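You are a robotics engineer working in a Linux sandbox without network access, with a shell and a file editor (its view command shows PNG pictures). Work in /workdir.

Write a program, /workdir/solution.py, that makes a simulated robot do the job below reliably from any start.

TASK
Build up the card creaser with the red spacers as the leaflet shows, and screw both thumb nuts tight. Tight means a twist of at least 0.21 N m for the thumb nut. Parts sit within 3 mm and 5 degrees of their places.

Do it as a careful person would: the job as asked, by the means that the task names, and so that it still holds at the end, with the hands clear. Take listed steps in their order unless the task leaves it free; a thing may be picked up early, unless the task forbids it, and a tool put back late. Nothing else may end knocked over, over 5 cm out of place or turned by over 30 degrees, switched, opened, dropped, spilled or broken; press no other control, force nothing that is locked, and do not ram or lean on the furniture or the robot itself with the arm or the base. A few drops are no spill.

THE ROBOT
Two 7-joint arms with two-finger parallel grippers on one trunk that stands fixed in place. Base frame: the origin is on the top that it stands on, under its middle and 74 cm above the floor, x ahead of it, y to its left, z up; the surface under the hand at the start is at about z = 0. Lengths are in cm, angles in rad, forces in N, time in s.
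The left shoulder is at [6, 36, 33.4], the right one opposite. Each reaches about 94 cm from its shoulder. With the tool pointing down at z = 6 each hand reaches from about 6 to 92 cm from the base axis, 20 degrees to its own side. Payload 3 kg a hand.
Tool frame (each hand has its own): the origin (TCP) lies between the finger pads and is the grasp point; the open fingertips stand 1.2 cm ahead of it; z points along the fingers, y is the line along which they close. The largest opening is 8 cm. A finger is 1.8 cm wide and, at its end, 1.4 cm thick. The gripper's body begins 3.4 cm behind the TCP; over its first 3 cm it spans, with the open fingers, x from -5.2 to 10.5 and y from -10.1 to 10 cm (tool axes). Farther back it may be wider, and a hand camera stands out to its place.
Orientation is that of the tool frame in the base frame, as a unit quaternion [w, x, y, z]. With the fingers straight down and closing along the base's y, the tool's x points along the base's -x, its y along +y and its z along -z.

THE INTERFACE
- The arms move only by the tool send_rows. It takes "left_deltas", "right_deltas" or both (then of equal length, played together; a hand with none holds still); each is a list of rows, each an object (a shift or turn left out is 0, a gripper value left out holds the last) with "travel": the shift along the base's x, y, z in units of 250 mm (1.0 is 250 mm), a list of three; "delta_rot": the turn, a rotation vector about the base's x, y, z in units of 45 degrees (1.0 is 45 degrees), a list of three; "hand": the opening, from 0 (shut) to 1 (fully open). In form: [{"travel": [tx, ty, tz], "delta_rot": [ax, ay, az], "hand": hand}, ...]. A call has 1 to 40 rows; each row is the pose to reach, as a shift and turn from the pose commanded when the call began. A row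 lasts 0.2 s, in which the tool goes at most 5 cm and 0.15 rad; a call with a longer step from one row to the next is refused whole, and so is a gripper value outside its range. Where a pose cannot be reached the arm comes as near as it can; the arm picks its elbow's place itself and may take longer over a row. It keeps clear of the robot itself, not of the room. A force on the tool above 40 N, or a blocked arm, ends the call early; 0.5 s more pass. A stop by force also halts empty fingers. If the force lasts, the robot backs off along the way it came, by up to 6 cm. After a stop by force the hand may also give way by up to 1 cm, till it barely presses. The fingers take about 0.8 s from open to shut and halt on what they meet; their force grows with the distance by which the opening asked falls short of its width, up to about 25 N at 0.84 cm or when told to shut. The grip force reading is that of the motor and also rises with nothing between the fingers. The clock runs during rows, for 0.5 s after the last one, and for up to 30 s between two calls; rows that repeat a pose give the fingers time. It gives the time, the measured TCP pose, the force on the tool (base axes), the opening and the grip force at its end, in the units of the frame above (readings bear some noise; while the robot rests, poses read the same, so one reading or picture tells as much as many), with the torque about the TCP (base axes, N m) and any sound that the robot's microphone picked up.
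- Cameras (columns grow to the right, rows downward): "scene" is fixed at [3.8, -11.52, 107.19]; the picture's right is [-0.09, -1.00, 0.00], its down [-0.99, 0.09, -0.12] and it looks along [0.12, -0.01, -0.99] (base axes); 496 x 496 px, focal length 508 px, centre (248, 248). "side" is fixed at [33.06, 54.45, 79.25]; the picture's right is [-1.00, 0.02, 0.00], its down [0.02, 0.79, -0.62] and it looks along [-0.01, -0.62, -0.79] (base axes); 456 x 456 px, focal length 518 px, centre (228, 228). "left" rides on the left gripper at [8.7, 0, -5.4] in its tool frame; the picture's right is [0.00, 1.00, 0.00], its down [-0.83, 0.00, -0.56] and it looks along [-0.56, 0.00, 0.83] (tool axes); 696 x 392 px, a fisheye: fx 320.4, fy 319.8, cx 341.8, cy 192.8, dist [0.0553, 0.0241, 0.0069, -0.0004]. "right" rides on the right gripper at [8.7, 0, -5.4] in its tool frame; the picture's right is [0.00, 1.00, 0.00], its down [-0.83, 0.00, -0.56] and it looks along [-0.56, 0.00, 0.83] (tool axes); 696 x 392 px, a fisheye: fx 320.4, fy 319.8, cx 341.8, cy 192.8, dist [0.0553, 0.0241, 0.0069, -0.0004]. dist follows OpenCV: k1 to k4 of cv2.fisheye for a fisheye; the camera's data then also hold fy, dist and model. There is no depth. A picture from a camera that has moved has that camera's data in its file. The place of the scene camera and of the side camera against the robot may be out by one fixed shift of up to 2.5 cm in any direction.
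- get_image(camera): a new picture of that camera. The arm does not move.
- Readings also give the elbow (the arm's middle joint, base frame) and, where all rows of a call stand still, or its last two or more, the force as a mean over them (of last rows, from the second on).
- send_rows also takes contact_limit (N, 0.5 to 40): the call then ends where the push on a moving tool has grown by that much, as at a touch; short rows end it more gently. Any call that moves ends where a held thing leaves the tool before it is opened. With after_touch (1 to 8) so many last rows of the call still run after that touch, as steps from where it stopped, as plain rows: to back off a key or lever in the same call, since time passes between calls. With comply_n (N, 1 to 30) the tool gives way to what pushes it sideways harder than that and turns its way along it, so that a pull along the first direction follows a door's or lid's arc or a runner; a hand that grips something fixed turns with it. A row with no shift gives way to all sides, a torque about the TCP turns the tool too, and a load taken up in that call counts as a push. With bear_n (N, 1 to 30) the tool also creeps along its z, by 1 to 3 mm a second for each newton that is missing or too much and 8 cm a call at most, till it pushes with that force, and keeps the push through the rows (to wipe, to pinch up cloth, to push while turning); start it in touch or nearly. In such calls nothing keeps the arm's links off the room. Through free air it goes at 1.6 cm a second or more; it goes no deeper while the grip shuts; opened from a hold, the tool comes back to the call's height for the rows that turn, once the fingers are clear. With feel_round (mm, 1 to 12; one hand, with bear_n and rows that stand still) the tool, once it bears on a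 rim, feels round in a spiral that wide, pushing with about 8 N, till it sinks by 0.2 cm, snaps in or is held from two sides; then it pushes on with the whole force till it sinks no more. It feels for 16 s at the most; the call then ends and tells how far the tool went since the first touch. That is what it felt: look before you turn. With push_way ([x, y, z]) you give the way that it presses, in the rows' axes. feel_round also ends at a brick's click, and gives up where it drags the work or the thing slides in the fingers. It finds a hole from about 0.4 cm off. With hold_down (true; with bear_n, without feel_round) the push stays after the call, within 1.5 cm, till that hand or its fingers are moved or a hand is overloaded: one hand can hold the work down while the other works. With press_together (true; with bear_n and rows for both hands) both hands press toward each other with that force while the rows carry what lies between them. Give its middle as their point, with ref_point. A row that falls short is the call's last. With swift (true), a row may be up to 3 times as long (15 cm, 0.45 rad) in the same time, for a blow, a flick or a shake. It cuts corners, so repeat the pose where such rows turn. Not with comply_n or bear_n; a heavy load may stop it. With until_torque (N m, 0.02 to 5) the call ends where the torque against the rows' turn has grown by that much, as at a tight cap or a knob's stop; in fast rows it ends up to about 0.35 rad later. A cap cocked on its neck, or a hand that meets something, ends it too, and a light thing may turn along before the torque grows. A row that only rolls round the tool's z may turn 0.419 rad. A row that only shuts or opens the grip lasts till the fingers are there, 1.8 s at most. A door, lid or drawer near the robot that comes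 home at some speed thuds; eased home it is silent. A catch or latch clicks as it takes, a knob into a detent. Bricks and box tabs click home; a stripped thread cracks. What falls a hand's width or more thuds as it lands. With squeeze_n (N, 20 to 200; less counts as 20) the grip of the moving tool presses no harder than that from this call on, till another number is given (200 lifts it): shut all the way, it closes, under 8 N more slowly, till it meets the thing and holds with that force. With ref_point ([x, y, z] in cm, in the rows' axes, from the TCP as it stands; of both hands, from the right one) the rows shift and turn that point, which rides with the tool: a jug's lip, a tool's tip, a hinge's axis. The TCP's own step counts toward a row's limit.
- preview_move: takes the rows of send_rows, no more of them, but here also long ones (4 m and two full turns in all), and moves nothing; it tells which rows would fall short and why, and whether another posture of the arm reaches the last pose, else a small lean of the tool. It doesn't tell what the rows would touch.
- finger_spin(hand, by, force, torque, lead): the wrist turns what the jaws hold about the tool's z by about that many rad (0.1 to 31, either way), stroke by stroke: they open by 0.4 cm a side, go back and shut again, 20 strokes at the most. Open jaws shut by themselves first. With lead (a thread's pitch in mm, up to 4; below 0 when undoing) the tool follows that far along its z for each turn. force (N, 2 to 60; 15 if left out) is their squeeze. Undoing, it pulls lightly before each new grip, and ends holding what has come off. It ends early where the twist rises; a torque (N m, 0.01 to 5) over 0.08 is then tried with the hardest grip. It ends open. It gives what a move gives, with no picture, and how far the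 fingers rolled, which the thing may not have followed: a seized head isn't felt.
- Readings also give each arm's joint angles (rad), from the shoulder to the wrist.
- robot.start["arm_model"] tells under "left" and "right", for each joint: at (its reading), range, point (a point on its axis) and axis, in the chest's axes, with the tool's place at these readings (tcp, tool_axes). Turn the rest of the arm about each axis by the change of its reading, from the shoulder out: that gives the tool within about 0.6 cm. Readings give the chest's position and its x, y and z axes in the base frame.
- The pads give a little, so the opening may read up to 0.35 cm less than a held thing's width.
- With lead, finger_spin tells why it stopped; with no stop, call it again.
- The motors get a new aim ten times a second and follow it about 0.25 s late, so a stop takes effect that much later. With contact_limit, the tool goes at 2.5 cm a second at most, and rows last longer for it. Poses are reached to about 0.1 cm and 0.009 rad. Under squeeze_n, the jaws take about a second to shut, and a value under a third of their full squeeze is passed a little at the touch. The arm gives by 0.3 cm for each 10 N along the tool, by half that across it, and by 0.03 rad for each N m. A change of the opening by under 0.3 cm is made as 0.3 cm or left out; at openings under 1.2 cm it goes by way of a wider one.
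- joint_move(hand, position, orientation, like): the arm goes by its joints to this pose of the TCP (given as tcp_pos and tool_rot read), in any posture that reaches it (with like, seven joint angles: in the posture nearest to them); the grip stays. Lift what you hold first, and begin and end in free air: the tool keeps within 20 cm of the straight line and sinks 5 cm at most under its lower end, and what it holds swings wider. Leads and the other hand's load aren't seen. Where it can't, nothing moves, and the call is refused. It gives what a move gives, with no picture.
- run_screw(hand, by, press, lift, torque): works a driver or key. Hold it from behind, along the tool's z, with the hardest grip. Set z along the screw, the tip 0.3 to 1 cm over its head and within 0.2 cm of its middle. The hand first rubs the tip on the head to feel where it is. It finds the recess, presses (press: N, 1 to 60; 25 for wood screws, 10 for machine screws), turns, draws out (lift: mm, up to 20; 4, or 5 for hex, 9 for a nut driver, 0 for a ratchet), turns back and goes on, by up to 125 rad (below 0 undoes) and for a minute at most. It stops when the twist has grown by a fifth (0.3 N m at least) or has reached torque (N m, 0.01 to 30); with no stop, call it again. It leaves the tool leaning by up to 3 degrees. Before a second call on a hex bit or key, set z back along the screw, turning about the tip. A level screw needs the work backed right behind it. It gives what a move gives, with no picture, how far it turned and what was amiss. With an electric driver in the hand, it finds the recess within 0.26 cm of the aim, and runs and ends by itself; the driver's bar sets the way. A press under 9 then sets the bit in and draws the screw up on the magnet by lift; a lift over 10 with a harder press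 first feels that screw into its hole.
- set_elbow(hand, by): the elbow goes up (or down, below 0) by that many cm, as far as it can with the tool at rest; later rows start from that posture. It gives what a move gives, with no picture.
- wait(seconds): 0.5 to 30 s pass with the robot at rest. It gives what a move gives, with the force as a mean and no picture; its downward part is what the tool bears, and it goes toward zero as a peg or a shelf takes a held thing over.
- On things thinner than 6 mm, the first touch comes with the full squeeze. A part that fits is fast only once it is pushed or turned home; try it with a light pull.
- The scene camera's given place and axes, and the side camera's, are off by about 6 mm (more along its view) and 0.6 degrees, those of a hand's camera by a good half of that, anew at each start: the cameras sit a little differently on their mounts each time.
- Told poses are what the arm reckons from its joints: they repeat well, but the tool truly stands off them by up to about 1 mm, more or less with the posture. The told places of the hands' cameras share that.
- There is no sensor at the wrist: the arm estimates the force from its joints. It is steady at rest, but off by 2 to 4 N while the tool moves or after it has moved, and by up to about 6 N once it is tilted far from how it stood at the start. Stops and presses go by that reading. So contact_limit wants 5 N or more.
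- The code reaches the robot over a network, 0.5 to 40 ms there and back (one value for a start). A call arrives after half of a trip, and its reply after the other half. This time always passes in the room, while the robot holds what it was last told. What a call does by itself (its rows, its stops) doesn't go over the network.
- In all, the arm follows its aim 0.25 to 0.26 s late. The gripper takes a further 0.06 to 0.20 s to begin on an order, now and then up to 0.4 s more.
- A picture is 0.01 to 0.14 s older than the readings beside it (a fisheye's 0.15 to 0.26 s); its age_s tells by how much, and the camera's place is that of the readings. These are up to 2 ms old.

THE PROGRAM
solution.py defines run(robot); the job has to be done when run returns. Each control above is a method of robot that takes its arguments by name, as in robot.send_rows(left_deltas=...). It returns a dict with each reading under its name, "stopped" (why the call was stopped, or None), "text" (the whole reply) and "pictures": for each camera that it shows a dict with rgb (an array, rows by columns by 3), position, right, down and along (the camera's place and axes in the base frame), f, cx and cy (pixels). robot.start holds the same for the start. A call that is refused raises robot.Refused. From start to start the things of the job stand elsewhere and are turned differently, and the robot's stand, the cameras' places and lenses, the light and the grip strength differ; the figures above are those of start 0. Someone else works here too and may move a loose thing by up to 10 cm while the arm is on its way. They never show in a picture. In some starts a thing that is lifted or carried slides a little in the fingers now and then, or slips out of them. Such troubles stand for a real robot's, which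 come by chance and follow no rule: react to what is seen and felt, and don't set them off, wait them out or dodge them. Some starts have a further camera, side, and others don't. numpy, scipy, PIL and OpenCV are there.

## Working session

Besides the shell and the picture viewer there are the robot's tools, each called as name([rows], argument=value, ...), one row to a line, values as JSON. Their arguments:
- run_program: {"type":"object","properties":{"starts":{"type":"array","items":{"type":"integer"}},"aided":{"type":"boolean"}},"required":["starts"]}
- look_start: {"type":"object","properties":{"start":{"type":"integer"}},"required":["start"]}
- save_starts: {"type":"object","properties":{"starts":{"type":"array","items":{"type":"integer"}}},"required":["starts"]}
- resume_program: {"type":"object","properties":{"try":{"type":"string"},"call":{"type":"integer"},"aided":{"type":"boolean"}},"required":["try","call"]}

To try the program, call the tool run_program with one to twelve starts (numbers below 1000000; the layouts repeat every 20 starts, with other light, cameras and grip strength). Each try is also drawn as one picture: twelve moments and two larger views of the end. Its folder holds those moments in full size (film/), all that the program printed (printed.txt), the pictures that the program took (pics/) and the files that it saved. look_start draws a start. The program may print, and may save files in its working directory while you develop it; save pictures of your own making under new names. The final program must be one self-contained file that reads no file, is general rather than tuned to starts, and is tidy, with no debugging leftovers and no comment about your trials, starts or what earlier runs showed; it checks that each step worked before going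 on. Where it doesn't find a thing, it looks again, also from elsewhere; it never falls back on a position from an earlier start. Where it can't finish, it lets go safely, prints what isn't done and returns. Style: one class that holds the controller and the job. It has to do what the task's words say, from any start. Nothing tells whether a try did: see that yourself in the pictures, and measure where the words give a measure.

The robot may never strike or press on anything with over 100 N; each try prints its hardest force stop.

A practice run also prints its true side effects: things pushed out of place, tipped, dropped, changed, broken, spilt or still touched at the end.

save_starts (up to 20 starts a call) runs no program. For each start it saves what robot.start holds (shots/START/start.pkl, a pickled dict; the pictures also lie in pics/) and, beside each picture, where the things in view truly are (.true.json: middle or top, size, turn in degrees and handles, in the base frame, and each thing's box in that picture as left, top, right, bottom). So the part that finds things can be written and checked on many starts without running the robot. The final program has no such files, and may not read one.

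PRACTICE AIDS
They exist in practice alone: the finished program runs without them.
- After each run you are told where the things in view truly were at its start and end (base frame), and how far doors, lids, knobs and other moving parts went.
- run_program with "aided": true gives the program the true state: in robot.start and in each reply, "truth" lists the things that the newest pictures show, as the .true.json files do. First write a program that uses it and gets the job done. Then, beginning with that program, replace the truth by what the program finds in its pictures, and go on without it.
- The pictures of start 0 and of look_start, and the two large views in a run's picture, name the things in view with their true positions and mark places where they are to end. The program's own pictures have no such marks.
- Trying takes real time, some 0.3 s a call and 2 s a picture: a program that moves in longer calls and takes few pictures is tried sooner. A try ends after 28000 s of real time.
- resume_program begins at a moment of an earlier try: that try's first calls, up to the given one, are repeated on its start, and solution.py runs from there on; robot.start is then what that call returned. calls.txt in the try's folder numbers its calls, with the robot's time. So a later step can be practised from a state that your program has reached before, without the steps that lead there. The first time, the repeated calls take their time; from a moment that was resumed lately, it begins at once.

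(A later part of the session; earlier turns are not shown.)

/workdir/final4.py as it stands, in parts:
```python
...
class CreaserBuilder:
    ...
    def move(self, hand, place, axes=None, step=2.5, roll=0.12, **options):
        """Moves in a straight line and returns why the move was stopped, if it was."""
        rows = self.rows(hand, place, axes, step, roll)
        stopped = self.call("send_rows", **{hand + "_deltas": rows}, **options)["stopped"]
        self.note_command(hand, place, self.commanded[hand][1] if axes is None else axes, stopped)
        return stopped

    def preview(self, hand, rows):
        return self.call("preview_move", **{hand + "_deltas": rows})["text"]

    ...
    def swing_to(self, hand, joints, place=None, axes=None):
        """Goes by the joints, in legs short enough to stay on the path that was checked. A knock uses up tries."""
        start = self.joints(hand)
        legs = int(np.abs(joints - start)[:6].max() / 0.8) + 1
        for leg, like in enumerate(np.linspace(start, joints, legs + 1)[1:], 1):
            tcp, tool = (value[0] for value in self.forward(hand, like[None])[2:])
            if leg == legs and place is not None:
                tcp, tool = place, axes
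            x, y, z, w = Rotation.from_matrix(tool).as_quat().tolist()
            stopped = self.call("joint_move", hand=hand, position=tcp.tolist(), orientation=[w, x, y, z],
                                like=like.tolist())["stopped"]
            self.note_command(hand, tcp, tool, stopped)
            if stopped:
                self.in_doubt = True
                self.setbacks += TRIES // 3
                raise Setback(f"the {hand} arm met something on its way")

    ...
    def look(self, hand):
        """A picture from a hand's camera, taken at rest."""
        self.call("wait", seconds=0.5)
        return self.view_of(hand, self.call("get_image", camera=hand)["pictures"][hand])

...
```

run_program(starts=[204,205,206,207,208,209,210,211,217,219,221,223])

```text
start 204: the program ran to its end; ended at 1609 s after 872 calls; force stops 0; side effects: none; picture: runs/048_start204/film.png
truly, at the start (base frame, cm): steel collar middle [29.0, -31.4, 0.6], turned 141.0 degrees; creasing wheel middle [35.0, -0.3, 0.8], turned 175.0 degrees; long spacer middle [23.6, 12.2, 2.4], turned -92.0 degrees; creasing wheel middle [23.2, 27.0, 0.8], turned -29.0 degrees; steel collar middle [46.4, 20.1, 0.6], turned -54.0 degrees; steel collar middle [29.5, -25.1, 0.6], turned -76.0 degrees; rubber roller middle [7.4, -19.3, 0.8], turned -79.0 degrees; long spacer middle [33.4, -43.1, 2.4], turned 23.0 degrees; rubber roller middle [17.3, -28.8, 0.8], turned -8.0 degrees; steel collar middle [14.0, -4.8, 0.6], turned 123.0 degrees; shaft bridge middle [48.6, -40.2, 0.5], turned -44.0 degrees; thumb nut middle [40.0, -25.3, 0.9], turned -5.0 degrees; thumb nut middle [32.2, 9.0, 0.9], turned 46.0 degrees; creaser leaflet middle [57.4, -10.8, 13.3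], turned -89.0 degrees
truly, at the end (base frame, cm): steel collar middle [23.5, -10.2, 11.2], turned 45.0 degrees; creasing wheel middle [23.5, -10.2, 3.4], turned 174.0 degrees; long spacer middle [23.5, -15.8, 6.6], turned 111.0 degrees; creasing wheel middle [23.5, -10.2, 9.8], turned 30.0 degrees; steel collar middle [23.5, -15.9, 2.0], turned -134.0 degrees; steel collar middle [23.5, -10.1, 2.0], turned -62.0 degrees; rubber roller middle [23.5, -15.8, 9.8], turned -29.0 degrees; long spacer middle [23.5, -10.1, 6.6], turned 135.0 degrees; rubber roller middle [23.5, -15.9, 3.4], turned 75.0 degrees; steel collar middle [23.5, -15.9, 11.2], turned 46.0 degrees; shaft bridge middle [23.5, -12.9, 12.4], turned 90.0 degrees; thumb nut middle [23.5, -15.9, 13.8], turned -157.0 degrees; thumb nut middle [23.5, -10.2, 13.8], turned -59.0 degrees
Setback: the collar slipped out of the fingers.
Setback: the spacer slipped out of the fingers.
Setback: the roller slipped out of the fingers.
Setback: the collar slipped out of the fingers.
The creaser is built and both nuts are tight.

start 205: the program ran to its end; ended at 1261 s after 667 calls; force stops 0; side effects: none; picture: runs/048_start205/film.png
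truly, at the start (base frame, cm): steel collar middle [29.7, 8.5, 0.6], turned -47.0 degrees; creasing wheel middle [11.3, 5.5, 0.8], turned 179.0 degrees; long spacer middle [38.8, 28.8, 2.4], turned 48.0 degrees; creasing wheel middle [32.1, 31.4, 0.8], turned 177.0 degrees; steel collar middle [32.8, 3.1, 0.6], turned 173.0 degrees; steel collar middle [23.8, -20.5, 0.6], turned -41.0 degrees; rubber roller middle [32.3, -29.3, 0.8], turned -72.0 degrees; long spacer middle [22.2, -29.2, 2.4], turned 98.0 degrees; rubber roller middle [47.4, -32.4, 0.8], turned 121.0 degrees; steel collar middle [30.5, -5.3, 0.6], turned -132.0 degrees; shaft bridge middle [33.2, -16.5, 0.5], turned -75.0 degrees; thumb nut middle [41.9, -2.0, 0.9], turned -176.0 degrees; thumb nut middle [15.0, -19.7, 0.9], turned 105.0 degrees; creaser leaflet middle [57.2, 1.2, 13.3], turned -87.0 degrees; short spacer middle [25.0, -35.0, 1.6], turned -90.0 degrees
truly, at the end (base frame, cm): steel collar middle [23.5, -0.1, 11.2], turned 27.0 degrees; creasing wheel middle [23.5, -0.1, 9.8], turned -136.0 degrees; long spacer middle [23.5, -0.1, 6.6], turned 33.0 degrees; creasing wheel middle [23.5, -0.2, 3.4], turned -102.0 degrees; steel collar middle [23.5, -0.2, 2.0], turned -158.0 degrees; steel collar middle [23.5, -5.8, 11.2], turned -11.0 degrees; rubber roller middle [23.5, -5.8, 3.4], turned -24.0 degrees; long spacer middle [23.5, -5.8, 6.6], turned 7.0 degrees; rubber roller middle [23.5, -5.9, 9.8], turned 166.0 degrees; steel collar middle [23.5, -5.8, 2.0], turned -63.0 degrees; shaft bridge middle [23.5, -2.9, 12.4], turned -90.0 degrees; thumb nut middle [23.5, -0.1, 13.8], turned 161.0 degrees; thumb nut middle [23.5, -5.8, 13.8], turned -67.0 degrees
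Setback: the wheel slipped out of the fingers.
Setback: the roller slipped out of the fingers.
Setback: the nut slipped out of the fingers.
The creaser is built and both nuts are tight.

start 206: the program ran to its end; ended at 1275 s after 663 calls; force stops 0; side effects: none; picture: runs/048_start206/film.png
truly, at the start (base frame, cm): steel collar middle [42.9, 9.2, 0.6], turned -168.0 degrees; creasing wheel middle [10.5, 1.2, 0.8], turned 166.0 degrees; long spacer middle [27.3, 23.1, 2.4], turned -35.0 degrees; creasing wheel middle [39.8, 23.6, 0.8], turned 141.0 degrees; steel collar middle [15.9, -16.5, 0.6], turned -104.0 degrees; steel collar middle [32.7, -22.3, 0.6], turned -99.0 degrees; rubber roller middle [26.0, -26.4, 0.8], turned -96.0 degrees; long spacer middle [22.4, -14.1, 2.4], turned 49.0 degrees; rubber roller middle [39.7, -27.5, 0.8], turned -161.0 degrees; steel collar middle [32.2, -15.9, 0.6], turned -160.0 degrees; shaft bridge middle [37.3, 3.3, 0.5], turned -176.0 degrees; thumb nut middle [17.9, 18.0, 0.9], turned 1.0 degrees; thumb nut middle [35.9, -43.9, 0.9], turned 119.0 degrees; creaser leaflet middle [58.6, 8.3, 13.3], turned -88.0 degrees; short spacer middle [25.0, -35.0, 1.6], turned -90.0 degrees
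truly, at the end (base frame, cm): steel collar middle [23.5, -0.1, 11.2], turned 150.0 degrees; creasing wheel middle [23.5, -0.2, 3.4], turned 113.0 degrees; long spacer middle [23.5, -5.8, 6.6], turned -49.0 degrees; creasing wheel middle [23.5, -0.2, 9.8], turned -174.0 degrees; steel collar middle [23.5, -5.9, 2.0], turned -75.0 degrees; steel collar middle [23.5, -5.8, 11.2], turned -78.0 degrees; rubber roller middle [23.5, -5.9, 9.8], turned -133.0 degrees; long spacer middle [23.5, -0.2, 6.6], turned 93.0 degrees; rubber roller middle [23.5, -5.9, 3.4], turned -161.0 degrees; steel collar middle [23.5, -0.2, 2.0], turned -114.0 degrees; shaft bridge middle [23.5, -2.9, 12.4], turned -90.0 degrees; thumb nut middle [23.5, -0.2, 13.8], turned -115.0 degrees; thumb nut middle [23.5, -5.9, 13.8], turned -161.0 degrees
Setback: the collar slipped out of the fingers.
Setback: the collar slipped out of the fingers.
Setback: the collar slipped out of the fingers.
The creaser is built and both nuts are tight.

start 207: the program ran to its end; ended at 1176 s after 646 calls; force stops 0; side effects: none; picture: runs/048_start207/film.png
truly, at the start (base frame, cm): steel collar middle [35.2, 0.4, 0.6], turned 132.0 degrees; creasing wheel middle [7.5, 23.0, 0.8], turned 152.0 degrees; long spacer middle [28.5, 34.3, 2.4], turned 3.0 degrees; creasing wheel middle [22.6, 16.7, 0.8], turned 154.0 degrees; steel collar middle [38.2, 25.6, 0.6], turned 30.0 degrees; steel collar middle [37.1, -8.3, 0.6], turned 160.0 degrees; rubber roller middle [5.9, -13.0, 0.8], turned -68.0 degrees; long spacer middle [40.9, -44.5, 2.4], turned 70.0 degrees; rubber roller middle [10.6, -0.3, 0.8], turned 140.0 degrees; steel collar middle [41.9, -17.8, 0.6], turned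 115.0 degrees; shaft bridge middle [33.2, -26.0, 0.5], turned 127.0 degrees; thumb nut middle [36.0, -13.8, 0.9], turned -5.0 degrees; thumb nut middle [15.2, -25.4, 0.9], turned 73.0 degrees; creaser leaflet middle [57.0, -7.3, 13.3], turned -89.0 degrees; short spacer middle [25.0, -35.0, 1.6], turned -90.0 degrees
truly, at the end (base frame, cm): steel collar middle [23.5, -0.1, 2.0], turned 101.0 degrees; creasing wheel middle [23.5, -0.2, 9.8], turned 160.0 degrees; long spacer middle [23.5, -5.8, 6.6], turned -70.0 degrees; creasing wheel middle [23.5, -0.1, 3.4], turned 138.0 degrees; steel collar middle [23.5, -5.8, 11.2], turned 30.0 degrees; steel collar middle [23.5, -5.9, 2.0], turned -169.0 degrees; rubber roller middle [23.5, -5.9, 3.4], turned 97.0 degrees; long spacer middle [23.5, -0.2, 6.6], turned 145.0 degrees; rubber roller middle [23.5, -5.8, 9.8], turned 126.0 degrees; steel collar middle [23.5, -0.1, 11.2], turned -170.0 degrees; shaft bridge middle [23.5, -3.0, 12.4], turned 90.0 degrees; thumb nut middle [23.5, -0.1, 13.8], turned -101.0 degrees; thumb nut middle [23.5, -5.8, 13.8], turned 142.0 degrees
Setback: the right arm has no clear way to [13.  5.  6.].
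Setback: the spacer is not between the fingers.
The creaser is built and both nuts are tight.

start 208: the program ran to its end; ended at 1362 s after 745 calls; force stops 0; side effects: none; picture: runs/048_start208/film.png
truly, at the start (base frame, cm): steel collar middle [38.4, -1.4, 0.6], turned 107.0 degrees; creasing wheel middle [23.3, 11.3, 0.8], turned 1.0 degrees; long spacer middle [33.6, 17.5, 2.4], turned 90.0 degrees; creasing wheel middle [11.3, -13.0, 0.8], turned -83.0 degrees; steel collar middle [32.1, -10.9, 0.6], turned -82.0 degrees; steel collar middle [23.1, 1.5, 0.6], turned 34.0 degrees; rubber roller middle [42.4, -43.4, 0.8], turned -173.0 degrees; long spacer middle [32.8, -36.9, 2.4], turned 96.0 degrees; rubber roller middle [32.3, -28.1, 0.8], turned -15.0 degrees; steel collar middle [32.4, -0.2, 0.6], turned -161.0 degrees; shaft bridge middle [20.5, -33.4, 0.5], turned -169.0 degrees; thumb nut middle [44.9, 17.6, 0.9], turned 16.0 degrees; thumb nut middle [16.5, 4.1, 0.9], turned -50.0 degrees; creaser leaflet middle [57.6, -14.5, 13.3], turned -91.0 degrees; short spacer middle [25.0, -45.0, 1.6], turned -90.0 degrees
truly, at the end (base frame, cm): steel collar middle [23.5, -15.9, 11.2], turned 62.0 degrees; creasing wheel middle [23.5, -10.1, 3.4], turned 31.0 degrees; long spacer middle [23.5, -10.2, 6.6], turned 75.0 degrees; creasing wheel middle [23.5, -10.2, 9.8], turned 172.0 degrees; steel collar middle [23.5, -10.2, 2.0], turned -23.0 degrees; steel collar middle [23.5, -15.9, 2.0], turned 41.0 degrees; rubber roller middle [23.5, -15.8, 9.8], turned 127.0 degrees; long spacer middle [23.5, -15.9, 6.6], turned 97.0 degrees; rubber roller middle [23.5, -15.9, 3.4], turned 0.0 degrees; steel collar middle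 [23.5, -10.2, 11.2], turned -162.0 degrees; shaft bridge middle [23.4, -13.0, 12.4], turned 90.0 degrees; thumb nut middle [23.5, -15.8, 13.8], turned -106.0 degrees; thumb nut middle [23.5, -10.1, 13.8], turned -111.0 degrees
Setback: the collar slipped out of the fingers.
Setback: the spacer slipped out of the fingers.
Setback: the bridge slipped out of the fingers.
Setback: the bridge is not between the fingers.
The creaser is built and both nuts are tight.

start 209: the program ran to its end; ended at 1115 s after 572 calls; force stops 0; side effects: none; picture: runs/048_start209/film.png
truly, at the start (base frame, cm): steel collar middle [29.9, -17.4, 0.6], turned -40.0 degrees; creasing wheel middle [19.9, 17.4, 0.8], turned -87.0 degrees; long spacer middle [20.9, 9.7, 2.4], turned -143.0 degrees; creasing wheel middle [45.8, 32.0, 0.8], turned -175.0 degrees; steel collar middle [32.6, 10.4, 0.6], turned -128.0 degrees; steel collar middle [35.0, -9.2, 0.6], turned 79.0 degrees; rubber roller middle [37.1, -31.5, 0.8], turned 13.0 degrees; long spacer middle [49.6, -33.0, 2.4], turned -20.0 degrees; rubber roller middle [13.2, -16.4, 0.8], turned 96.0 degrees; steel collar middle [14.3, 2.6, 0.6], turned 81.0 degrees; shaft bridge middle [40.4, 21.1, 0.5], turned -135.0 degrees; thumb nut middle [21.5, -28.5, 0.9], turned 68.0 degrees; thumb nut middle [40.9, -18.2, 0.9], turned 103.0 degrees; creaser leaflet middle [57.0, -5.6, 13.3], turned -92.0 degrees; short spacer middle [25.0, -35.0, 1.6], turned -90.0 degrees
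truly, at the end (base frame, cm): steel collar middle [23.5, -5.9, 11.2], turned -25.0 degrees; creasing wheel middle [23.5, -0.2, 3.4], turned -57.0 degrees; long spacer middle [23.5, -0.2, 6.6], turned 171.0 degrees; creasing wheel middle [23.5, -0.2, 9.8], turned -174.0 degrees; steel collar middle [23.5, -0.1, 11.2], turned -128.0 degrees; steel collar middle [23.5, -5.9, 2.0], turned 62.0 degrees; rubber roller middle [23.5, -5.8, 9.8], turned 28.0 degrees; long spacer middle [23.5, -5.8, 6.6], turned -5.0 degrees; rubber roller middle [23.5, -5.9, 3.4], turned 126.0 degrees; steel collar middle [23.5, -0.2, 2.0], turned 103.0 degrees; shaft bridge middle [23.4, -2.9, 12.4], turned -90.0 degrees; thumb nut middle [23.5, -5.9, 13.8], turned -48.0 degrees; thumb nut middle [23.5, -0.2, 13.8], turned 85.0 degrees
Setback: the collar is not between the fingers.
The creaser is built and both nuts are tight.

start 210: the program ran to its end; ended at 1081 s after 573 calls; force stops 0; side effects: none; picture: runs/048_start210/film.png
truly, at the start (base frame, cm): steel collar middle [22.3, -12.7, 0.6], turned 174.0 degrees; creasing wheel middle [16.5, 21.4, 0.8], turned 153.0 degrees; long spacer middle [23.7, 32.7, 2.4], turned 28.0 degrees; creasing wheel middle [39.1, 33.5, 0.8], turned 155.0 degrees; steel collar middle [31.5, 38.3, 0.6], turned 176.0 degrees; steel collar middle [35.5, -4.8, 0.6], turned -46.0 degrees; rubber roller middle [13.3, -7.0, 0.8], turned 34.0 degrees; long spacer middle [14.9, 11.1, 2.4], turned 165.0 degrees; rubber roller middle [31.2, -12.8, 0.8], turned -105.0 degrees; steel collar middle [40.7, -8.2, 0.6], turned -101.0 degrees; shaft bridge middle [36.7, 8.9, 0.5], turned -11.0 degrees; thumb nut middle [34.4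, 2.9, 0.9], turned -88.0 degrees; thumb nut middle [26.9, -19.8, 0.9], turned -120.0 degrees; creaser leaflet middle [58.5, 13.0, 13.3], turned -87.0 degrees
truly, at the end (base frame, cm): steel collar middle [23.5, 4.1, 2.0], turned -171.0 degrees; creasing wheel middle [23.5, 9.8, 3.4], turned 87.0 degrees; long spacer middle [23.5, 4.2, 6.6], turned 14.0 degrees; creasing wheel middle [23.5, 9.9, 9.8], turned 139.0 degrees; steel collar middle [23.5, 4.2, 11.2], turned 162.0 degrees; steel collar middle [23.5, 9.9, 2.0], turned -31.0 degrees; rubber roller middle [23.5, 4.1, 9.8], turned -85.0 degrees; long spacer middle [23.5, 9.9, 6.6], turned 135.0 degrees; rubber roller middle [23.5, 4.2, 3.4], turned -103.0 degrees; steel collar middle [23.5, 9.8, 11.2], turned -73.0 degrees; shaft bridge middle [23.5, 7.0, 12.4], turned -90.0 degrees; thumb nut middle [23.5, 9.9, 13.8], turned 107.0 degrees; thumb nut middle [23.5, 4.2, 13.8], turned 167.0 degrees
The creaser is built and both nuts are tight.

start 211: the program ran to its end; ended at 1225 s after 671 calls; force stops 1, the hardest at 40 N; side effects: none; picture: runs/048_start211/film.png
truly, at the start (base frame, cm): steel collar middle [36.8, 5.3, 0.6], turned 71.0 degrees; creasing wheel middle [5.9, 14.2, 0.8], turned -52.0 degrees; long spacer middle [32.4, 19.4, 2.4], turned -1.0 degrees; creasing wheel middle [35.7, -4.4, 0.8], turned 109.0 degrees; steel collar middle [10.9, 2.1, 0.6], turned -26.0 degrees; steel collar middle [12.9, -4.9, 0.6], turned 96.0 degrees; rubber roller middle [27.5, -24.8, 0.8], turned -136.0 degrees; long spacer middle [17.3, -15.8, 2.4], turned 104.0 degrees; rubber roller middle [37.6, -17.2, 0.8], turned 37.0 degrees; steel collar middle [14.0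, -23.3, 0.6], turned 11.0 degrees; shaft bridge middle [9.8, -12.6, 0.5], turned 134.0 degrees; thumb nut middle [36.6, 34.8, 0.9], turned -138.0 degrees; thumb nut middle [16.7, 11.0, 0.9], turned -165.0 degrees; creaser leaflet middle [55.9, -2.7, 13.3], turned -89.0 degrees
truly, at the end (base frame, cm): steel collar middle [23.5, -5.9, 2.0], turned 27.0 degrees; creasing wheel middle [23.5, -0.1, 9.8], turned -6.0 degrees; long spacer middle [23.5, -5.8, 6.6], turned -16.0 degrees; creasing wheel middle [23.5, -0.2, 3.4], turned 76.0 degrees; steel collar middle [23.5, -0.1, 11.2], turned -169.0 degrees; steel collar middle [23.5, -0.1, 2.0], turned 156.0 degrees; rubber roller middle [23.5, -5.8, 9.8], turned -121.0 degrees; long spacer middle [23.5, -0.2, 6.6], turned 105.0 degrees; rubber roller middle [23.5, -5.9, 3.4], turned -29.0 degrees; steel collar middle [23.5, -5.8, 11.2], turned 27.0 degrees; shaft bridge middle [23.5, -3.0, 12.4], turned -90.0 degrees; thumb nut middle [23.5, -5.9, 13.8], turned 110.0 degrees; thumb nut middle [23.5, -0.2, 13.8], turned 99.0 degrees
Setback: the collar is not between the fingers.
The creaser is built and both nuts are tight.

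start 217: the program ran to its end; ended at 1171 s after 648 calls; force stops 0; side effects: none; picture: runs/048_start217/film.png
truly, at the start (base frame, cm): steel collar middle [29.7, 9.7, 0.6], turned -66.0 degrees; creasing wheel middle [11.9, -10.0, 0.8], turned 84.0 degrees; long spacer middle [20.6, 14.6, 2.4], turned 45.0 degrees; creasing wheel middle [34.6, 18.4, 0.8], turned 124.0 degrees; steel collar middle [31.6, -15.2, 0.6], turned -82.0 degrees; steel collar middle [36.2, -24.2, 0.6], turned 118.0 degrees; rubber roller middle [35.0, -46.8, 0.8], turned 178.0 degrees; long spacer middle [41.1, -18.2, 2.4], turned -58.0 degrees; rubber roller middle [34.3, 1.6, 0.8], turned 150.0 degrees; steel collar middle [37.4, 11.1, 0.6], turned -91.0 degrees; shaft bridge middle [8.1, 10.3, 0.5], turned 104.0 degrees; thumb nut middle [41.8, -12.2, 0.9], turned -120.0 degrees; thumb nut middle [3.5, -10.7, 0.9], turned 110.0 degrees; creaser leaflet middle [56.4, -5.1, 13.3], turned -91.0 degrees
truly, at the end (base frame, cm): steel collar middle [23.5, -0.1, 2.0], turned -80.0 degrees; creasing wheel middle [23.5, -0.1, 9.8], turned 9.0 degrees; long spacer middle [23.5, -0.1, 6.6], turned 30.0 degrees; creasing wheel middle [23.5, -0.2, 3.4], turned 124.0 degrees; steel collar middle [23.5, -5.9, 2.0], turned -8.0 degrees; steel collar middle [23.5, -5.9, 11.2], turned 133.0 degrees; rubber roller middle [23.5, -5.8, 9.8], turned -78.0 degrees; long spacer middle [23.5, -5.9, 6.6], turned 1.0 degrees; rubber roller middle [23.5, -5.9, 3.4], turned 179.0 degrees; steel collar middle [23.5, -0.1, 11.2], turned -136.0 degrees; shaft bridge middle [23.5, -3.0, 12.4], turned -90.0 degrees; thumb nut middle [23.5, -0.2, 13.8], turned -136.0 degrees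; thumb nut middle [23.5, -5.9, 13.8], turned -144.0 degrees
Setback: the bridge is not between the fingers.
The creaser is built and both nuts are tight.

start 219: the program ran to its end; ended at 1284 s after 705 calls; force stops 0; side effects: none; picture: runs/048_start219/film.png
truly, at the start (base frame, cm): steel collar middle [4.2, 21.7, 0.6], turned 2.0 degrees; creasing wheel middle [13.9, 8.7, 0.8], turned 133.0 degrees; long spacer middle [20.4, 39.0, 2.4], turned -86.0 degrees; creasing wheel middle [31.0, 36.2, 0.8], turned -5.0 degrees; steel collar middle [30.1, 22.9, 0.6], turned -4.0 degrees; steel collar middle [36.8, -16.6, 0.6], turned -99.0 degrees; rubber roller middle [14.5, -13.2, 0.8], turned 90.0 degrees; long spacer middle [28.9, -32.1, 2.4], turned 105.0 degrees; rubber roller middle [40.6, -34.8, 0.8], turned 148.0 degrees; steel collar middle [32.0, -2.0, 0.6], turned -76.0 degrees; shaft bridge middle [36.5, 9.6, 0.5], turned 21.0 degrees; thumb nut middle [37.2, -22.1, 0.9], turned -84.0 degrees; thumb nut middle [13.7, -0.8, 0.9], turned 74.0 degrees; creaser leaflet middle [57.4, -1.0, 13.3], turned -89.0 degrees; short spacer middle [25.0, 39.0, 1.6], turned -90.0 degrees
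truly, at the end (base frame, cm): steel collar middle [23.5, 9.9, 11.2], turned 62.0 degrees; creasing wheel middle [23.5, 9.8, 9.8], turned -134.0 degrees; long spacer middle [23.5, 4.1, 6.6], turned 36.0 degrees; creasing wheel middle [23.5, 9.8, 3.4], turned -15.0 degrees; steel collar middle [23.5, 4.1, 2.0], turned -14.0 degrees; steel collar middle [23.5, 4.1, 11.2], turned -99.0 degrees; rubber roller middle [23.5, 4.1, 3.4], turned 115.0 degrees; long spacer middle [23.5, 9.8, 6.6], turned 180.0 degrees; rubber roller middle [23.5, 4.1, 9.8], turned -152.0 degrees; steel collar middle [23.5, 9.9, 2.0], turned -120.0 degrees; shaft bridge middle [23.5, 6.9, 12.4], turned -90.0 degrees; thumb nut middle [23.5, 9.8, 13.8], turned -146.0 degrees; thumb nut middle [23.5, 4.1, 13.8], turned -64.0 degrees
Setback: the spacer slipped out of the fingers.
Setback: the wheel slipped out of the fingers.
The creaser is built and both nuts are tight.

start 221: the program ran to its end; ended at 1191 s after 651 calls; force stops 0; side effects: none; picture: runs/048_start221/film.png
truly, at the start (base frame, cm): steel collar middle [31.4, 37.9, 0.6], turned 99.0 degrees; creasing wheel middle [6.9, 12.4, 0.8], turned -142.0 degrees; long spacer middle [26.6, 27.3, 2.4], turned -90.0 degrees; creasing wheel middle [44.9, 43.6, 0.8], turned -177.0 degrees; steel collar middle [30.4, 21.7, 0.6], turned 65.0 degrees; steel collar middle [11.8, -18.0, 0.6], turned 159.0 degrees; rubber roller middle [32.6, -29.4, 0.8], turned -173.0 degrees; long spacer middle [24.4, -14.3, 2.4], turned 86.0 degrees; rubber roller middle [37.4, -0.4, 0.8], turned -109.0 degrees; steel collar middle [37.6, 25.9, 0.6], turned -167.0 degrees; shaft bridge middle [38.6, 12.1, 0.5], turned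 113.0 degrees; thumb nut middle [47.0, 26.3, 0.9], turned 103.0 degrees; thumb nut middle [21.3, -8.1, 0.9], turned -55.0 degrees; creaser leaflet middle [58.4, -3.4, 13.3], turned -87.0 degrees; short spacer middle [25.0, 39.0, 1.6], turned -90.0 degrees
truly, at the end (base frame, cm): steel collar middle [23.5, 4.1, 11.2], turned 144.0 degrees; creasing wheel middle [23.5, 9.8, 9.8], turned -137.0 degrees; long spacer middle [23.5, 4.2, 6.6], turned -61.0 degrees; creasing wheel middle [23.5, 9.8, 3.4], turned 123.0 degrees; steel collar middle [23.5, 9.8, 2.0], turned 172.0 degrees; steel collar middle [23.5, 9.9, 11.2], turned -137.0 degrees; rubber roller middle [23.5, 4.1, 9.8], turned 172.0 degrees; long spacer middle [23.5, 9.8, 6.6], turned 104.0 degrees; rubber roller middle [23.5, 4.2, 3.4], turned -109.0 degrees; steel collar middle [23.5, 4.2, 2.0], turned 158.0 degrees; shaft bridge middle [23.5, 7.0, 12.4], turned 90.0 degrees; thumb nut middle [23.5, 4.1, 13.8], turned -41.0 degrees; thumb nut middle [23.5, 9.8, 13.8], turned -154.0 degrees
Setback: the wheel slipped out of the fingers.
The creaser is built and both nuts are tight.

start 223: the program ran to its end; ended at 1447 s after 782 calls; force stops 0; side effects: none; picture: runs/048_start223/film.png
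truly, at the start (base frame, cm): steel collar middle [41.3, 19.4, 0.6], turned -127.0 degrees; creasing wheel middle [27.6, 32.1, 0.8], turned 101.0 degrees; long spacer middle [36.0, 33.4, 2.4], turned -144.0 degrees; creasing wheel middle [7.7, 13.4, 0.8], turned 117.0 degrees; steel collar middle [30.7, 15.4, 0.6], turned 135.0 degrees; steel collar middle [12.9, 6.1, 0.6], turned -104.0 degrees; rubber roller middle [41.7, -9.9, 0.8], turned -161.0 degrees; long spacer middle [31.6, -24.6, 2.4], turned -59.0 degrees; rubber roller middle [42.8, -22.6, 0.8], turned -51.0 degrees; steel collar middle [32.1, -11.8, 0.6], turned 39.0 degrees; shaft bridge middle [42.1, 1.7, 0.5], turned -63.0 degrees; thumb nut middle [28.6, -1.9, 0.9], turned -93.0 degrees; thumb nut middle [31.5, 23.9, 0.9], turned 13.0 degrees; creaser leaflet middle [58.7, 12.9, 13.3], turned -92.0 degrees; short spacer middle [25.0, 39.0, 1.6], turned -90.0 degrees
truly, at the end (base frame, cm): steel collar middle [23.5, 9.9, 11.2], turned -69.0 degrees; creasing wheel middle [23.5, 9.8, 3.4], turned -121.0 degrees; long spacer middle [23.5, 9.8, 6.6], turned -174.0 degrees; creasing wheel middle [23.5, 9.9, 9.8], turned -153.0 degrees; steel collar middle [23.5, 9.8, 2.0], turned -137.0 degrees; rubber roller middle [23.5, 4.2, 3.4], turned -136.0 degrees; long spacer middle [23.5, 4.1, 6.6], turned 88.0 degrees; rubber roller middle [23.5, 4.1, 9.8], turned -52.0 degrees; steel collar middle [23.5, 4.1, 11.2], turned 39.0 degrees; shaft bridge middle [23.5, 7.0, 12.4], turned -90.0 degrees; thumb nut middle [23.5, 4.2, 13.8], turned 133.0 degrees; thumb nut middle [23.5, 9.9, 13.8], turned -92.0 degrees
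Setback: the wheel slipped out of the fingers.
Setback: the wheel slipped out of the fingers.
Setback: the spacer slipped out of the fingers.
The creaser is built and both nuts are tight.
```

```bash
cd /workdir; cat runs/048_start211/printed.txt; grep -av "s \(joint_move\|send_rows\|wait\|get_image\|preview_move\)$" runs/048_start211/calls.txt | head; ls runs/048_start211 runs/048_start211/film; ls runs/048_start211/pics/*.png | xargs -n1 basename | sed 's/.png//' | tr '\n' ' '; echo; awk '{print $1,$2,$4}' runs/048_start211/calls.txt | sed -n 60,330p | sed 's/joint_move/J/;s/send_rows/R/;s/get_image/IMG/;s/preview_move/P/;s/wait/w/' | tr '\n' ';'
```

```text
Setback: the collar is not between the fingers.
The creaser is built and both nuts are tight.
580 865.1 s finger_spin
581 936.5 s finger_spin
594 976.9 s finger_spin
647 1101.1 s finger_spin
648 1171.9 s finger_spin
661 1213.0 s finger_spin
runs/048_start211:
calls.txt
film
film.png
pics
printed.txt
solution.py

runs/048_start211/film:
00_0s.png
01_40s.png
02_65s.png
03_115s.png
04_164s.png
05_267s.png
06_332s.png
07_460s.png
08_634s.png
09_865s.png
10_987s.png
11_1225s.png
000_left 000_right 000_scene 000_side 007_right 011_right 015_right 021_left 025_left 028_left 032_left 035_left 039_left 042_left 046_left 049_left 053_left 060_right 063_right 067_right 070_right 074_right 077_right 081_right 093_right 098_right 101_right 104_right 115_right 124_right 129_right 137_right 140_right 144_right 149_left 153_left 156_left 170_right 174_right 177_right 181_right 194_right 201_right 206_right 209_right 214_right 222_right 225_right 233_left 237_left 240_left 245_left 253_left 257_left 262_left 266_left 269_left 276_left 283_left 287_left 292_left 296_left 299_left 305_left 312_left 315_left 320_left 324_left 327_left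 333_left 341_left 344_left 351_right 356_right 359_right 364_right 371_right 375_right 382_right 386_right 389_right 392_right 402_right 409_right 413_right 416_right 422_right 429_right 432_right 440_left 444_left 447_left 453_left 461_left 464_left 471_right 475_right 478_right 482_right 490_right 493_right 502_left 506_left 509_left 512_left 520_left 524_left 528_left 531_left 536_left 543_left 547_left 553_left 557_left 560_left 563_left 573_left 577_left 582_left 585_left 591_left 598_left 601_left 611_right 615_right 618_right 623_right 649_right 652_right 658_right 662_right 665_right 668_right 675_right 679_right 683_right 686_right 693_right 719_right 722_right 
60 77.8 J;61 78.8 w;62 78.8 IMG;63 81.7 J;64 82.7 w;65 82.7 IMG;66 85.5 J;67 86.5 w;68 86.5 IMG;69 98.5 J;70 100.5 J;71 100.5 P;72 101.8 P;73 103.2 R;74 105.9 J;75 107.8 J;76 109.4 J;77 110.4 w;78 110.4 IMG;79 110.6 P;80 114.7 R;81 115.7 w;82 115.7 IMG;83 116.7 R;84 117.7 w;85 117.7 IMG;86 119.3 R;87 120.3 w;88 120.3 IMG;89 122.5 J;90 124.6 J;91 125.7 J;92 125.8 P;93 129.9 R;94 130.8 R;95 132.3 R;96 133.3 w;97 133.3 IMG;98 134.3 P;99 134.9 P;100 135.7 R;101 136.7 J;102 138.0 J;103 139.0 J;104 140.0 w;105 140.0 IMG;106 140.2 P;107 144.3 R;108 145.3 w;109 145.3 IMG;110 146.9 R;111 147.9 J;112 150.2 J;113 152.5 J;114 154.9 J;115 155.9 w;116 155.9 IMG;117 159.7 J;118 160.7 w;119 160.7 IMG;120 163.9 J;121 164.9 w;122 164.9 IMG;123 167.7 J;124 169.6 J;125 171.2 J;126 172.2 w;127 172.2 IMG;128 176.1 J;129 177.1 w;130 177.1 IMG;131 180.2 J;132 181.2 w;133 181.2 IMG;134 211.2 P;135 213.9 J;136 215.8 J;137 215.8 P;138 216.4 P;139 217.0 P;140 217.8 R;141 220.6 J;142 222.5 J;143 223.5 J;144 224.5 w;145 224.5 IMG;146 224.7 P;147 228.8 R;148 229.8 w;149 229.8 IMG;150 231.0 R;151 232.0 w;152 232.0 IMG;153 233.6 R;154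 234.6 w;155 234.6 IMG;156 237.2 J;157 238.8 J;158 240.5 J;159 242.2 J;160 244.5 J;161 246.1 J;162 246.1 P;163 250.2 R;164 251.1 R;165 252.6 R;166 253.6 w;167 253.6 IMG;168 254.9 R;169 256.5 J;170 258.1 J;171 259.6 J;172 261.1 J;173 262.1 w;174 262.1 IMG;175 262.3 P;176 266.6 R;177 267.6 w;178 267.6 IMG;179 268.6 R;180 269.6 w;181 269.6 IMG;182 271.1 R;183 272.1 J;184 273.6 J;185 274.6 w;186 274.7 IMG;187 275.4 J;188 284.0 R;189 284.9 R;190 286.6 R;191 287.4 J;192 288.4 w;193 288.4 IMG;194 291.3 J;195 292.3 w;196 292.3 IMG;197 293.7 R;198 295.6 J;199 297.5 J;200 299.2 J;201 300.8 J;202 301.8 w;203 301.8 IMG;204 301.9 P;205 306.1 R;206 307.1 w;207 307.1 IMG;208 308.2 R;209 309.2 w;210 309.2 IMG;211 310.8 R;212 311.8 J;213 313.3 J;214 314.3 w;215 314.3 IMG;216 315.1 J;217 323.7 R;218 324.6 R;219 326.3 R;220 327.4 J;221 328.4 w;222 328.4 IMG;223 331.2 J;224 332.2 w;225 332.2 IMG;226 333.4 R;227 336.7 J;228 337.6 J;229 338.6 w;230 338.6 IMG;231 338.8 P;232 342.9 R;233 343.9 w;234 344.0 IMG;235 345.6 R;236 346.6 w;237 346.6 IMG;238 348.2 R;239 349.5 J;240 351.2 J;241 352.1 J;242 353.1 w;243 353.1 IMG;244 353.9 J;245 362.5 R;246 363.4 R;247 365.1 R;248 365.9 J;249 366.9 w;250 366.9 IMG;251 369.7 J;252 370.8 w;253 370.8 IMG;254 371.8 R;255 376.0 J;256 376.9 J;257 377.9 w;258 377.9 IMG;259 378.1 P;260 382.2 R;261 383.2 w;262 383.2 IMG;263 384.7 R;264 385.7 w;265 385.7 IMG;266 387.2 R;267 388.2 J;268 390.1 J;269 391.1 w;270 391.1 IMG;271 391.9 J;272 400.5 R;273 401.4 R;274 403.1 R;275 403.9 J;276 404.9 w;277 404.9 IMG;278 407.8 J;279 408.8 w;280 408.8 IMG;281 410.2 R;282 413.3 J;283 414.3 w;284 414.3 IMG;285 414.5 P;286 418.6 R;287 419.6 w;288 419.6 IMG;289 420.6 R;290 421.6 w;291 421.6 IMG;292 423.1 R;293 424.2 J;294 425.6 J;295 426.4 J;296 427.4 w;297 427.4 IMG;298 428.2 J;299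 436.7 R;300 437.6 R;301 439.4 R;302 440.1 J;303 441.1 w;304 441.1 IMG;305 444.0 J;306 445.0 w;307 445.0 IMG;308 446.5 R;309 448.4 J;310 450.3 J;311 452.3 J;312 454.1 J;313 455.1 w;314 455.1 IMG;315 455.3 P;316 459.4 R;317 460.4 w;318 460.4 IMG;319 461.4 R;320 462.4 w;321 462.4 IMG;322 464.0 R;323 465.6 J;324 467.7 J;325 468.8 w;326 468.8 IMG;327 469.6 J;328 478.1 R;329 479.0 R;330 480.7 R;
```

View /workdir/runs/048_start223/film.png

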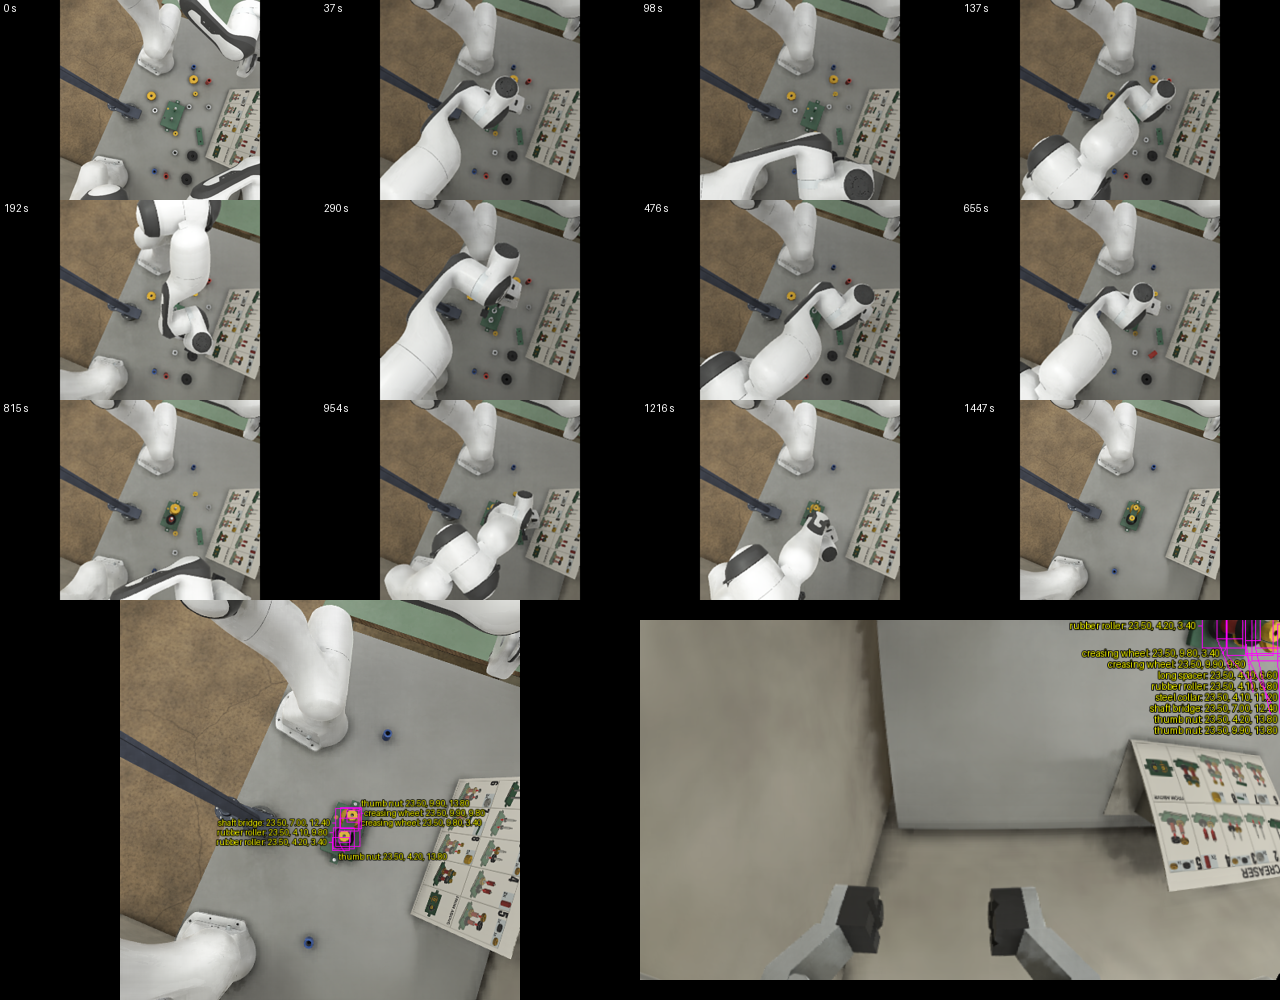

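View /workdir/runs/048_start211/film.png

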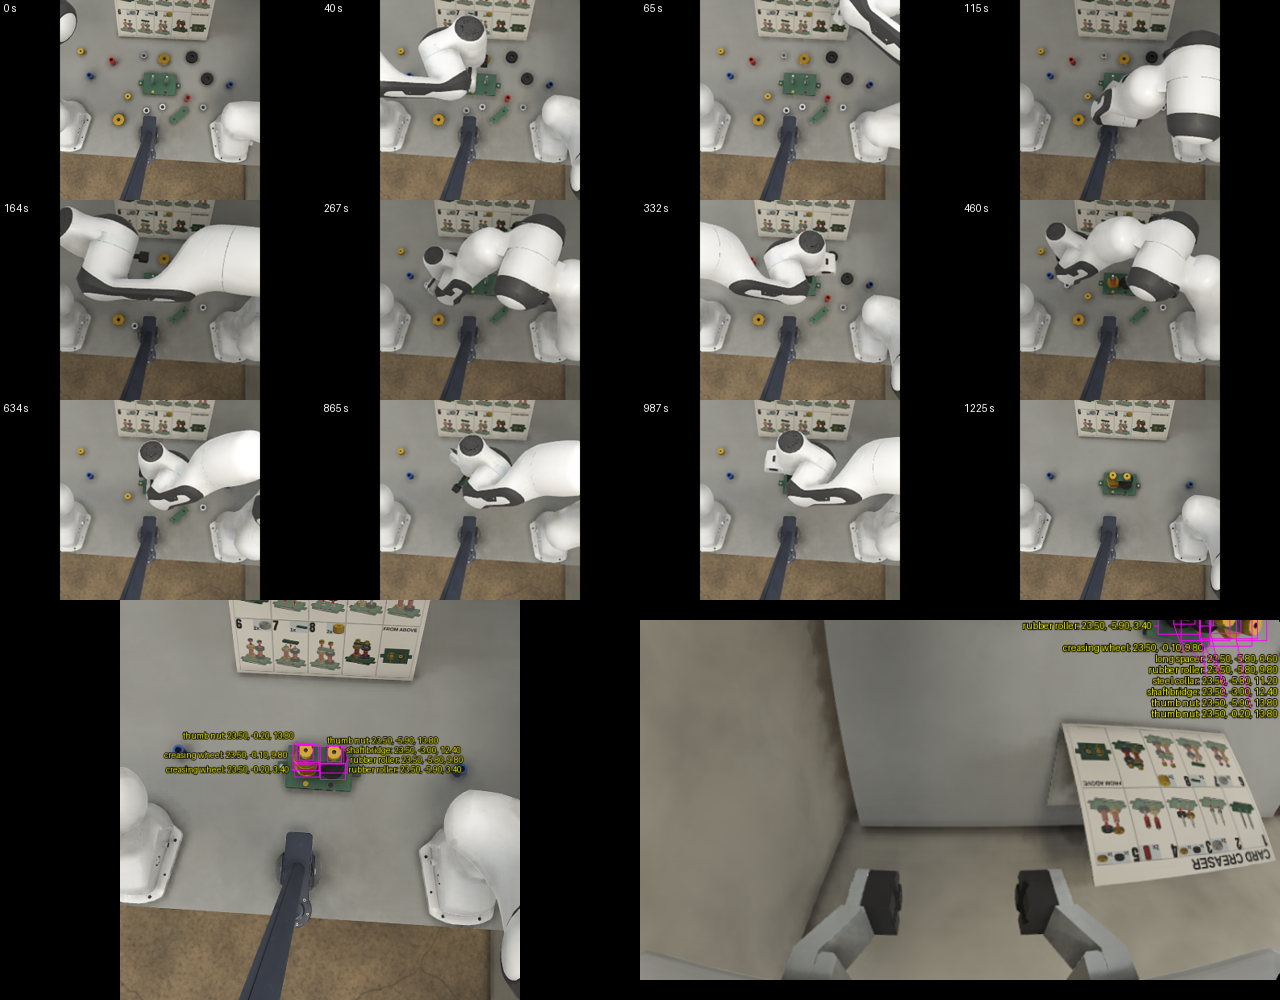

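```bash
cd /workdir; awk '{print $1,$2,$4}' runs/048_start211/calls.txt | sed -n 330,680p | sed 's/joint_move/J/;s/send_rows/R/;s/get_image/IMG/;s/preview_move/P/;s/wait/w/' | tr '\n' ';'; diff core.py final4.py && cp devwrap.py solution.py; cat solution.py
```

```text
330 480.7 R;331 481.5 J;332 482.5 w;333 482.5 IMG;334 485.3 J;335 486.3 w;336 486.3 IMG;337 486.8 P;338 487.9 R;339 489.1 J;340 493.6 J;341 495.8 J;342 496.8 w;343 496.8 IMG;344 497.0 P;345 501.1 R;346 502.1 w;347 502.1 IMG;348 503.6 R;349 504.6 w;350 504.6 IMG;351 506.1 R;352 507.1 w;353 507.1 IMG;354 509.0 J;355 510.9 J;356 512.5 J;357 512.6 P;358 516.7 R;359 517.6 R;360 519.9 R;361 520.9 w;362 520.9 IMG;363 522.0 R;364 524.0 J;365 525.4 J;366 526.9 J;367 528.0 J;368 529.1 w;369 529.1 IMG;370 529.2 P;371 533.4 R;372 534.4 w;373 534.4 IMG;374 536.0 R;375 537.0 w;376 537.1 IMG;377 538.6 R;378 539.5 J;379 541.1 J;380 542.1 w;381 542.2 IMG;382 543.0 J;383 551.5 R;384 552.4 R;385 554.1 R;386 554.9 J;387 555.9 w;388 555.9 IMG;389 558.7 J;390 559.8 w;391 559.8 IMG;392 560.9 R;393 562.8 J;394 564.7 J;395 567.4 J;396 570.1 J;397 571.1 w;398 571.1 IMG;399 571.2 P;400 575.3 R;401 576.3 w;402 576.3 IMG;403 578.6 R;404 579.6 w;405 579.6 IMG;406 581.1 R;407 582.8 J;408 584.2 J;409 585.2 J;410 586.2 w;411 586.2 IMG;412 587.2 J;413 595.7 R;414 596.6 R;415 598.3 R;416 599.2 J;417 600.2 w;418 600.2 IMG;419 603.1 J;420 604.1 w;421 604.1 IMG;422 605.5 R;423 607.6 J;424 609.5 J;425 611.5 J;426 613.6 J;427 614.6 w;428 614.6 IMG;429 614.7 P;430 618.9 R;431 619.9 w;432 619.9 IMG;433 621.0 R;434 622.0 w;435 622.0 IMG;436 623.6 R;437 625.4 J;438 626.4 w;439 626.4 IMG;440 627.2 J;441 633.9 R;442 635.0 R;443 636.5 R;444 637.3 J;445 638.3 w;446 638.3 IMG;447 641.1 J;448 642.2 w;449 642.2 IMG;450 644.3 J;451 646.2 J;452 646.2 P;453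 647.3 R;454 649.0 J;455 650.7 J;456 652.4 J;457 653.4 w;458 653.4 IMG;459 653.6 P;460 657.7 R;461 658.7 w;462 658.7 IMG;463 659.9 R;464 660.9 w;465 660.9 IMG;466 662.4 R;467 663.4 w;468 663.4 IMG;469 665.6 J;470 665.6 P;471 669.7 R;472 670.6 R;473 672.1 R;474 673.1 w;475 673.1 IMG;476 674.3 R;477 675.8 J;478 676.8 w;479 676.8 IMG;480 677.0 P;481 681.1 R;482 682.1 w;483 682.1 IMG;484 683.3 R;485 684.3 w;486 684.3 IMG;487 685.8 R;488 686.8 J;489 688.3 J;490 689.3 w;491 689.3 IMG;492 690.1 J;493 696.8 R;494 697.9 R;495 699.4 R;496 700.2 J;497 701.2 w;498 701.2 IMG;499 704.1 J;500 705.1 w;501 705.1 IMG;502 706.6 R;503 707.8 J;504 709.4 J;505 711.4 J;506 712.4 w;507 712.4 IMG;508 712.5 P;509 716.6 R;510 717.7 w;511 717.7 IMG;512 718.8 R;513 719.8 w;514 719.9 IMG;515 721.4 R;516 722.4 w;517 722.4 IMG;518 724.9 J;519 727.3 J;520 729.7 J;521 731.1 J;522 731.1 P;523 735.3 R;524 736.2 R;525 737.7 R;526 738.7 w;527 738.7 IMG;528 739.7 R;529 741.1 J;530 742.1 w;531 742.1 IMG;532 742.3 P;533 746.4 R;534 747.4 w;535 747.4 IMG;536 748.4 R;537 749.4 w;538 749.4 IMG;539 750.9 R;540 752.6 J;541 754.9 J;542 755.9 J;543 756.9 w;544 756.9 IMG;545 757.7 J;546 762.6 R;547 763.5 R;548 764.8 R;549 765.6 J;550 766.6 w;551 766.6 IMG;552 769.5 J;553 770.5 w;554 770.5 IMG;555 771.4 R;556 773.5 J;557 775.4 J;558 777.0 J;559 778.7 J;560 780.2 J;561 781.2 J;562 782.2 w;563 782.2 IMG;564 782.3 P;565 786.5 R;566 787.5 w;567 787.5 IMG;568 788.8 R;569 789.8 w;570 789.9 IMG;571 791.4 R;572 792.4 J;573 793.5 J;574 794.6 w;575 794.6 IMG;576 795.4 J;577 798.3 R;578 800.5 R;579 802.6 R;580 865.1 finger_spin;581 936.5 finger_spin;582 938.8 R;583 939.7 R;584 944.8 R;585 945.9 R;586 948.0 R;587 948.9 R;588 954.5 R;589 955.6 R;590 957.9 R;591 959.0 R;592 964.1 R;593 965.0 R;594 976.9 finger_spin;595 977.6 R;596 978.8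 R;597 980.6 J;598 981.6 w;599 981.7 IMG;600 984.5 J;601 985.5 w;602 985.5 IMG;603 987.1 R;604 988.9 J;605 990.8 J;606 991.9 w;607 991.9 IMG;608 992.0 P;609 996.1 R;610 997.1 w;611 997.1 IMG;612 998.1 R;613 999.1 w;614 999.1 IMG;615 1000.7 R;616 1001.7 w;617 1001.7 IMG;618 1003.6 J;619 1003.6 P;620 1007.7 R;621 1008.6 R;622 1010.1 R;623 1011.1 w;624 1011.1 IMG;625 1012.2 R;626 1013.3 J;627 1014.3 w;628 1014.3 IMG;629 1014.5 P;630 1018.6 R;631 1019.6 w;632 1019.6 IMG;633 1020.6 R;634 1021.6 w;635 1021.6 IMG;636 1023.1 R;637 1024.3 J;638 1025.9 J;639 1027.5 J;640 1028.4 J;641 1029.4 w;642 1029.4 IMG;643 1030.2 J;644 1032.8 R;645 1034.9 R;646 1036.6 R;647 1101.1 finger_spin;648 1171.9 finger_spin;649 1174.6 R;650 1175.7 R;651 1180.8 R;652 1181.7 R;653 1183.8 R;654 1185.0 R;655 1190.1 R;656 1191.0 R;657 1193.2 R;658 1194.3 R;659 1199.4 R;660 1200.3 R;661 1213.0 finger_spin;662 1213.8 R;663 1214.9 R;664 1216.6 J;665 1217.6 w;666 1217.6 IMG;667 1220.4 J;668 1221.4 w;669 1221.4 IMG;670 1223.5 J;671 1225.5 J;import sys; sys.path.insert(0,'/workdir')
import dev
def run(robot): dev.main(robot)
```

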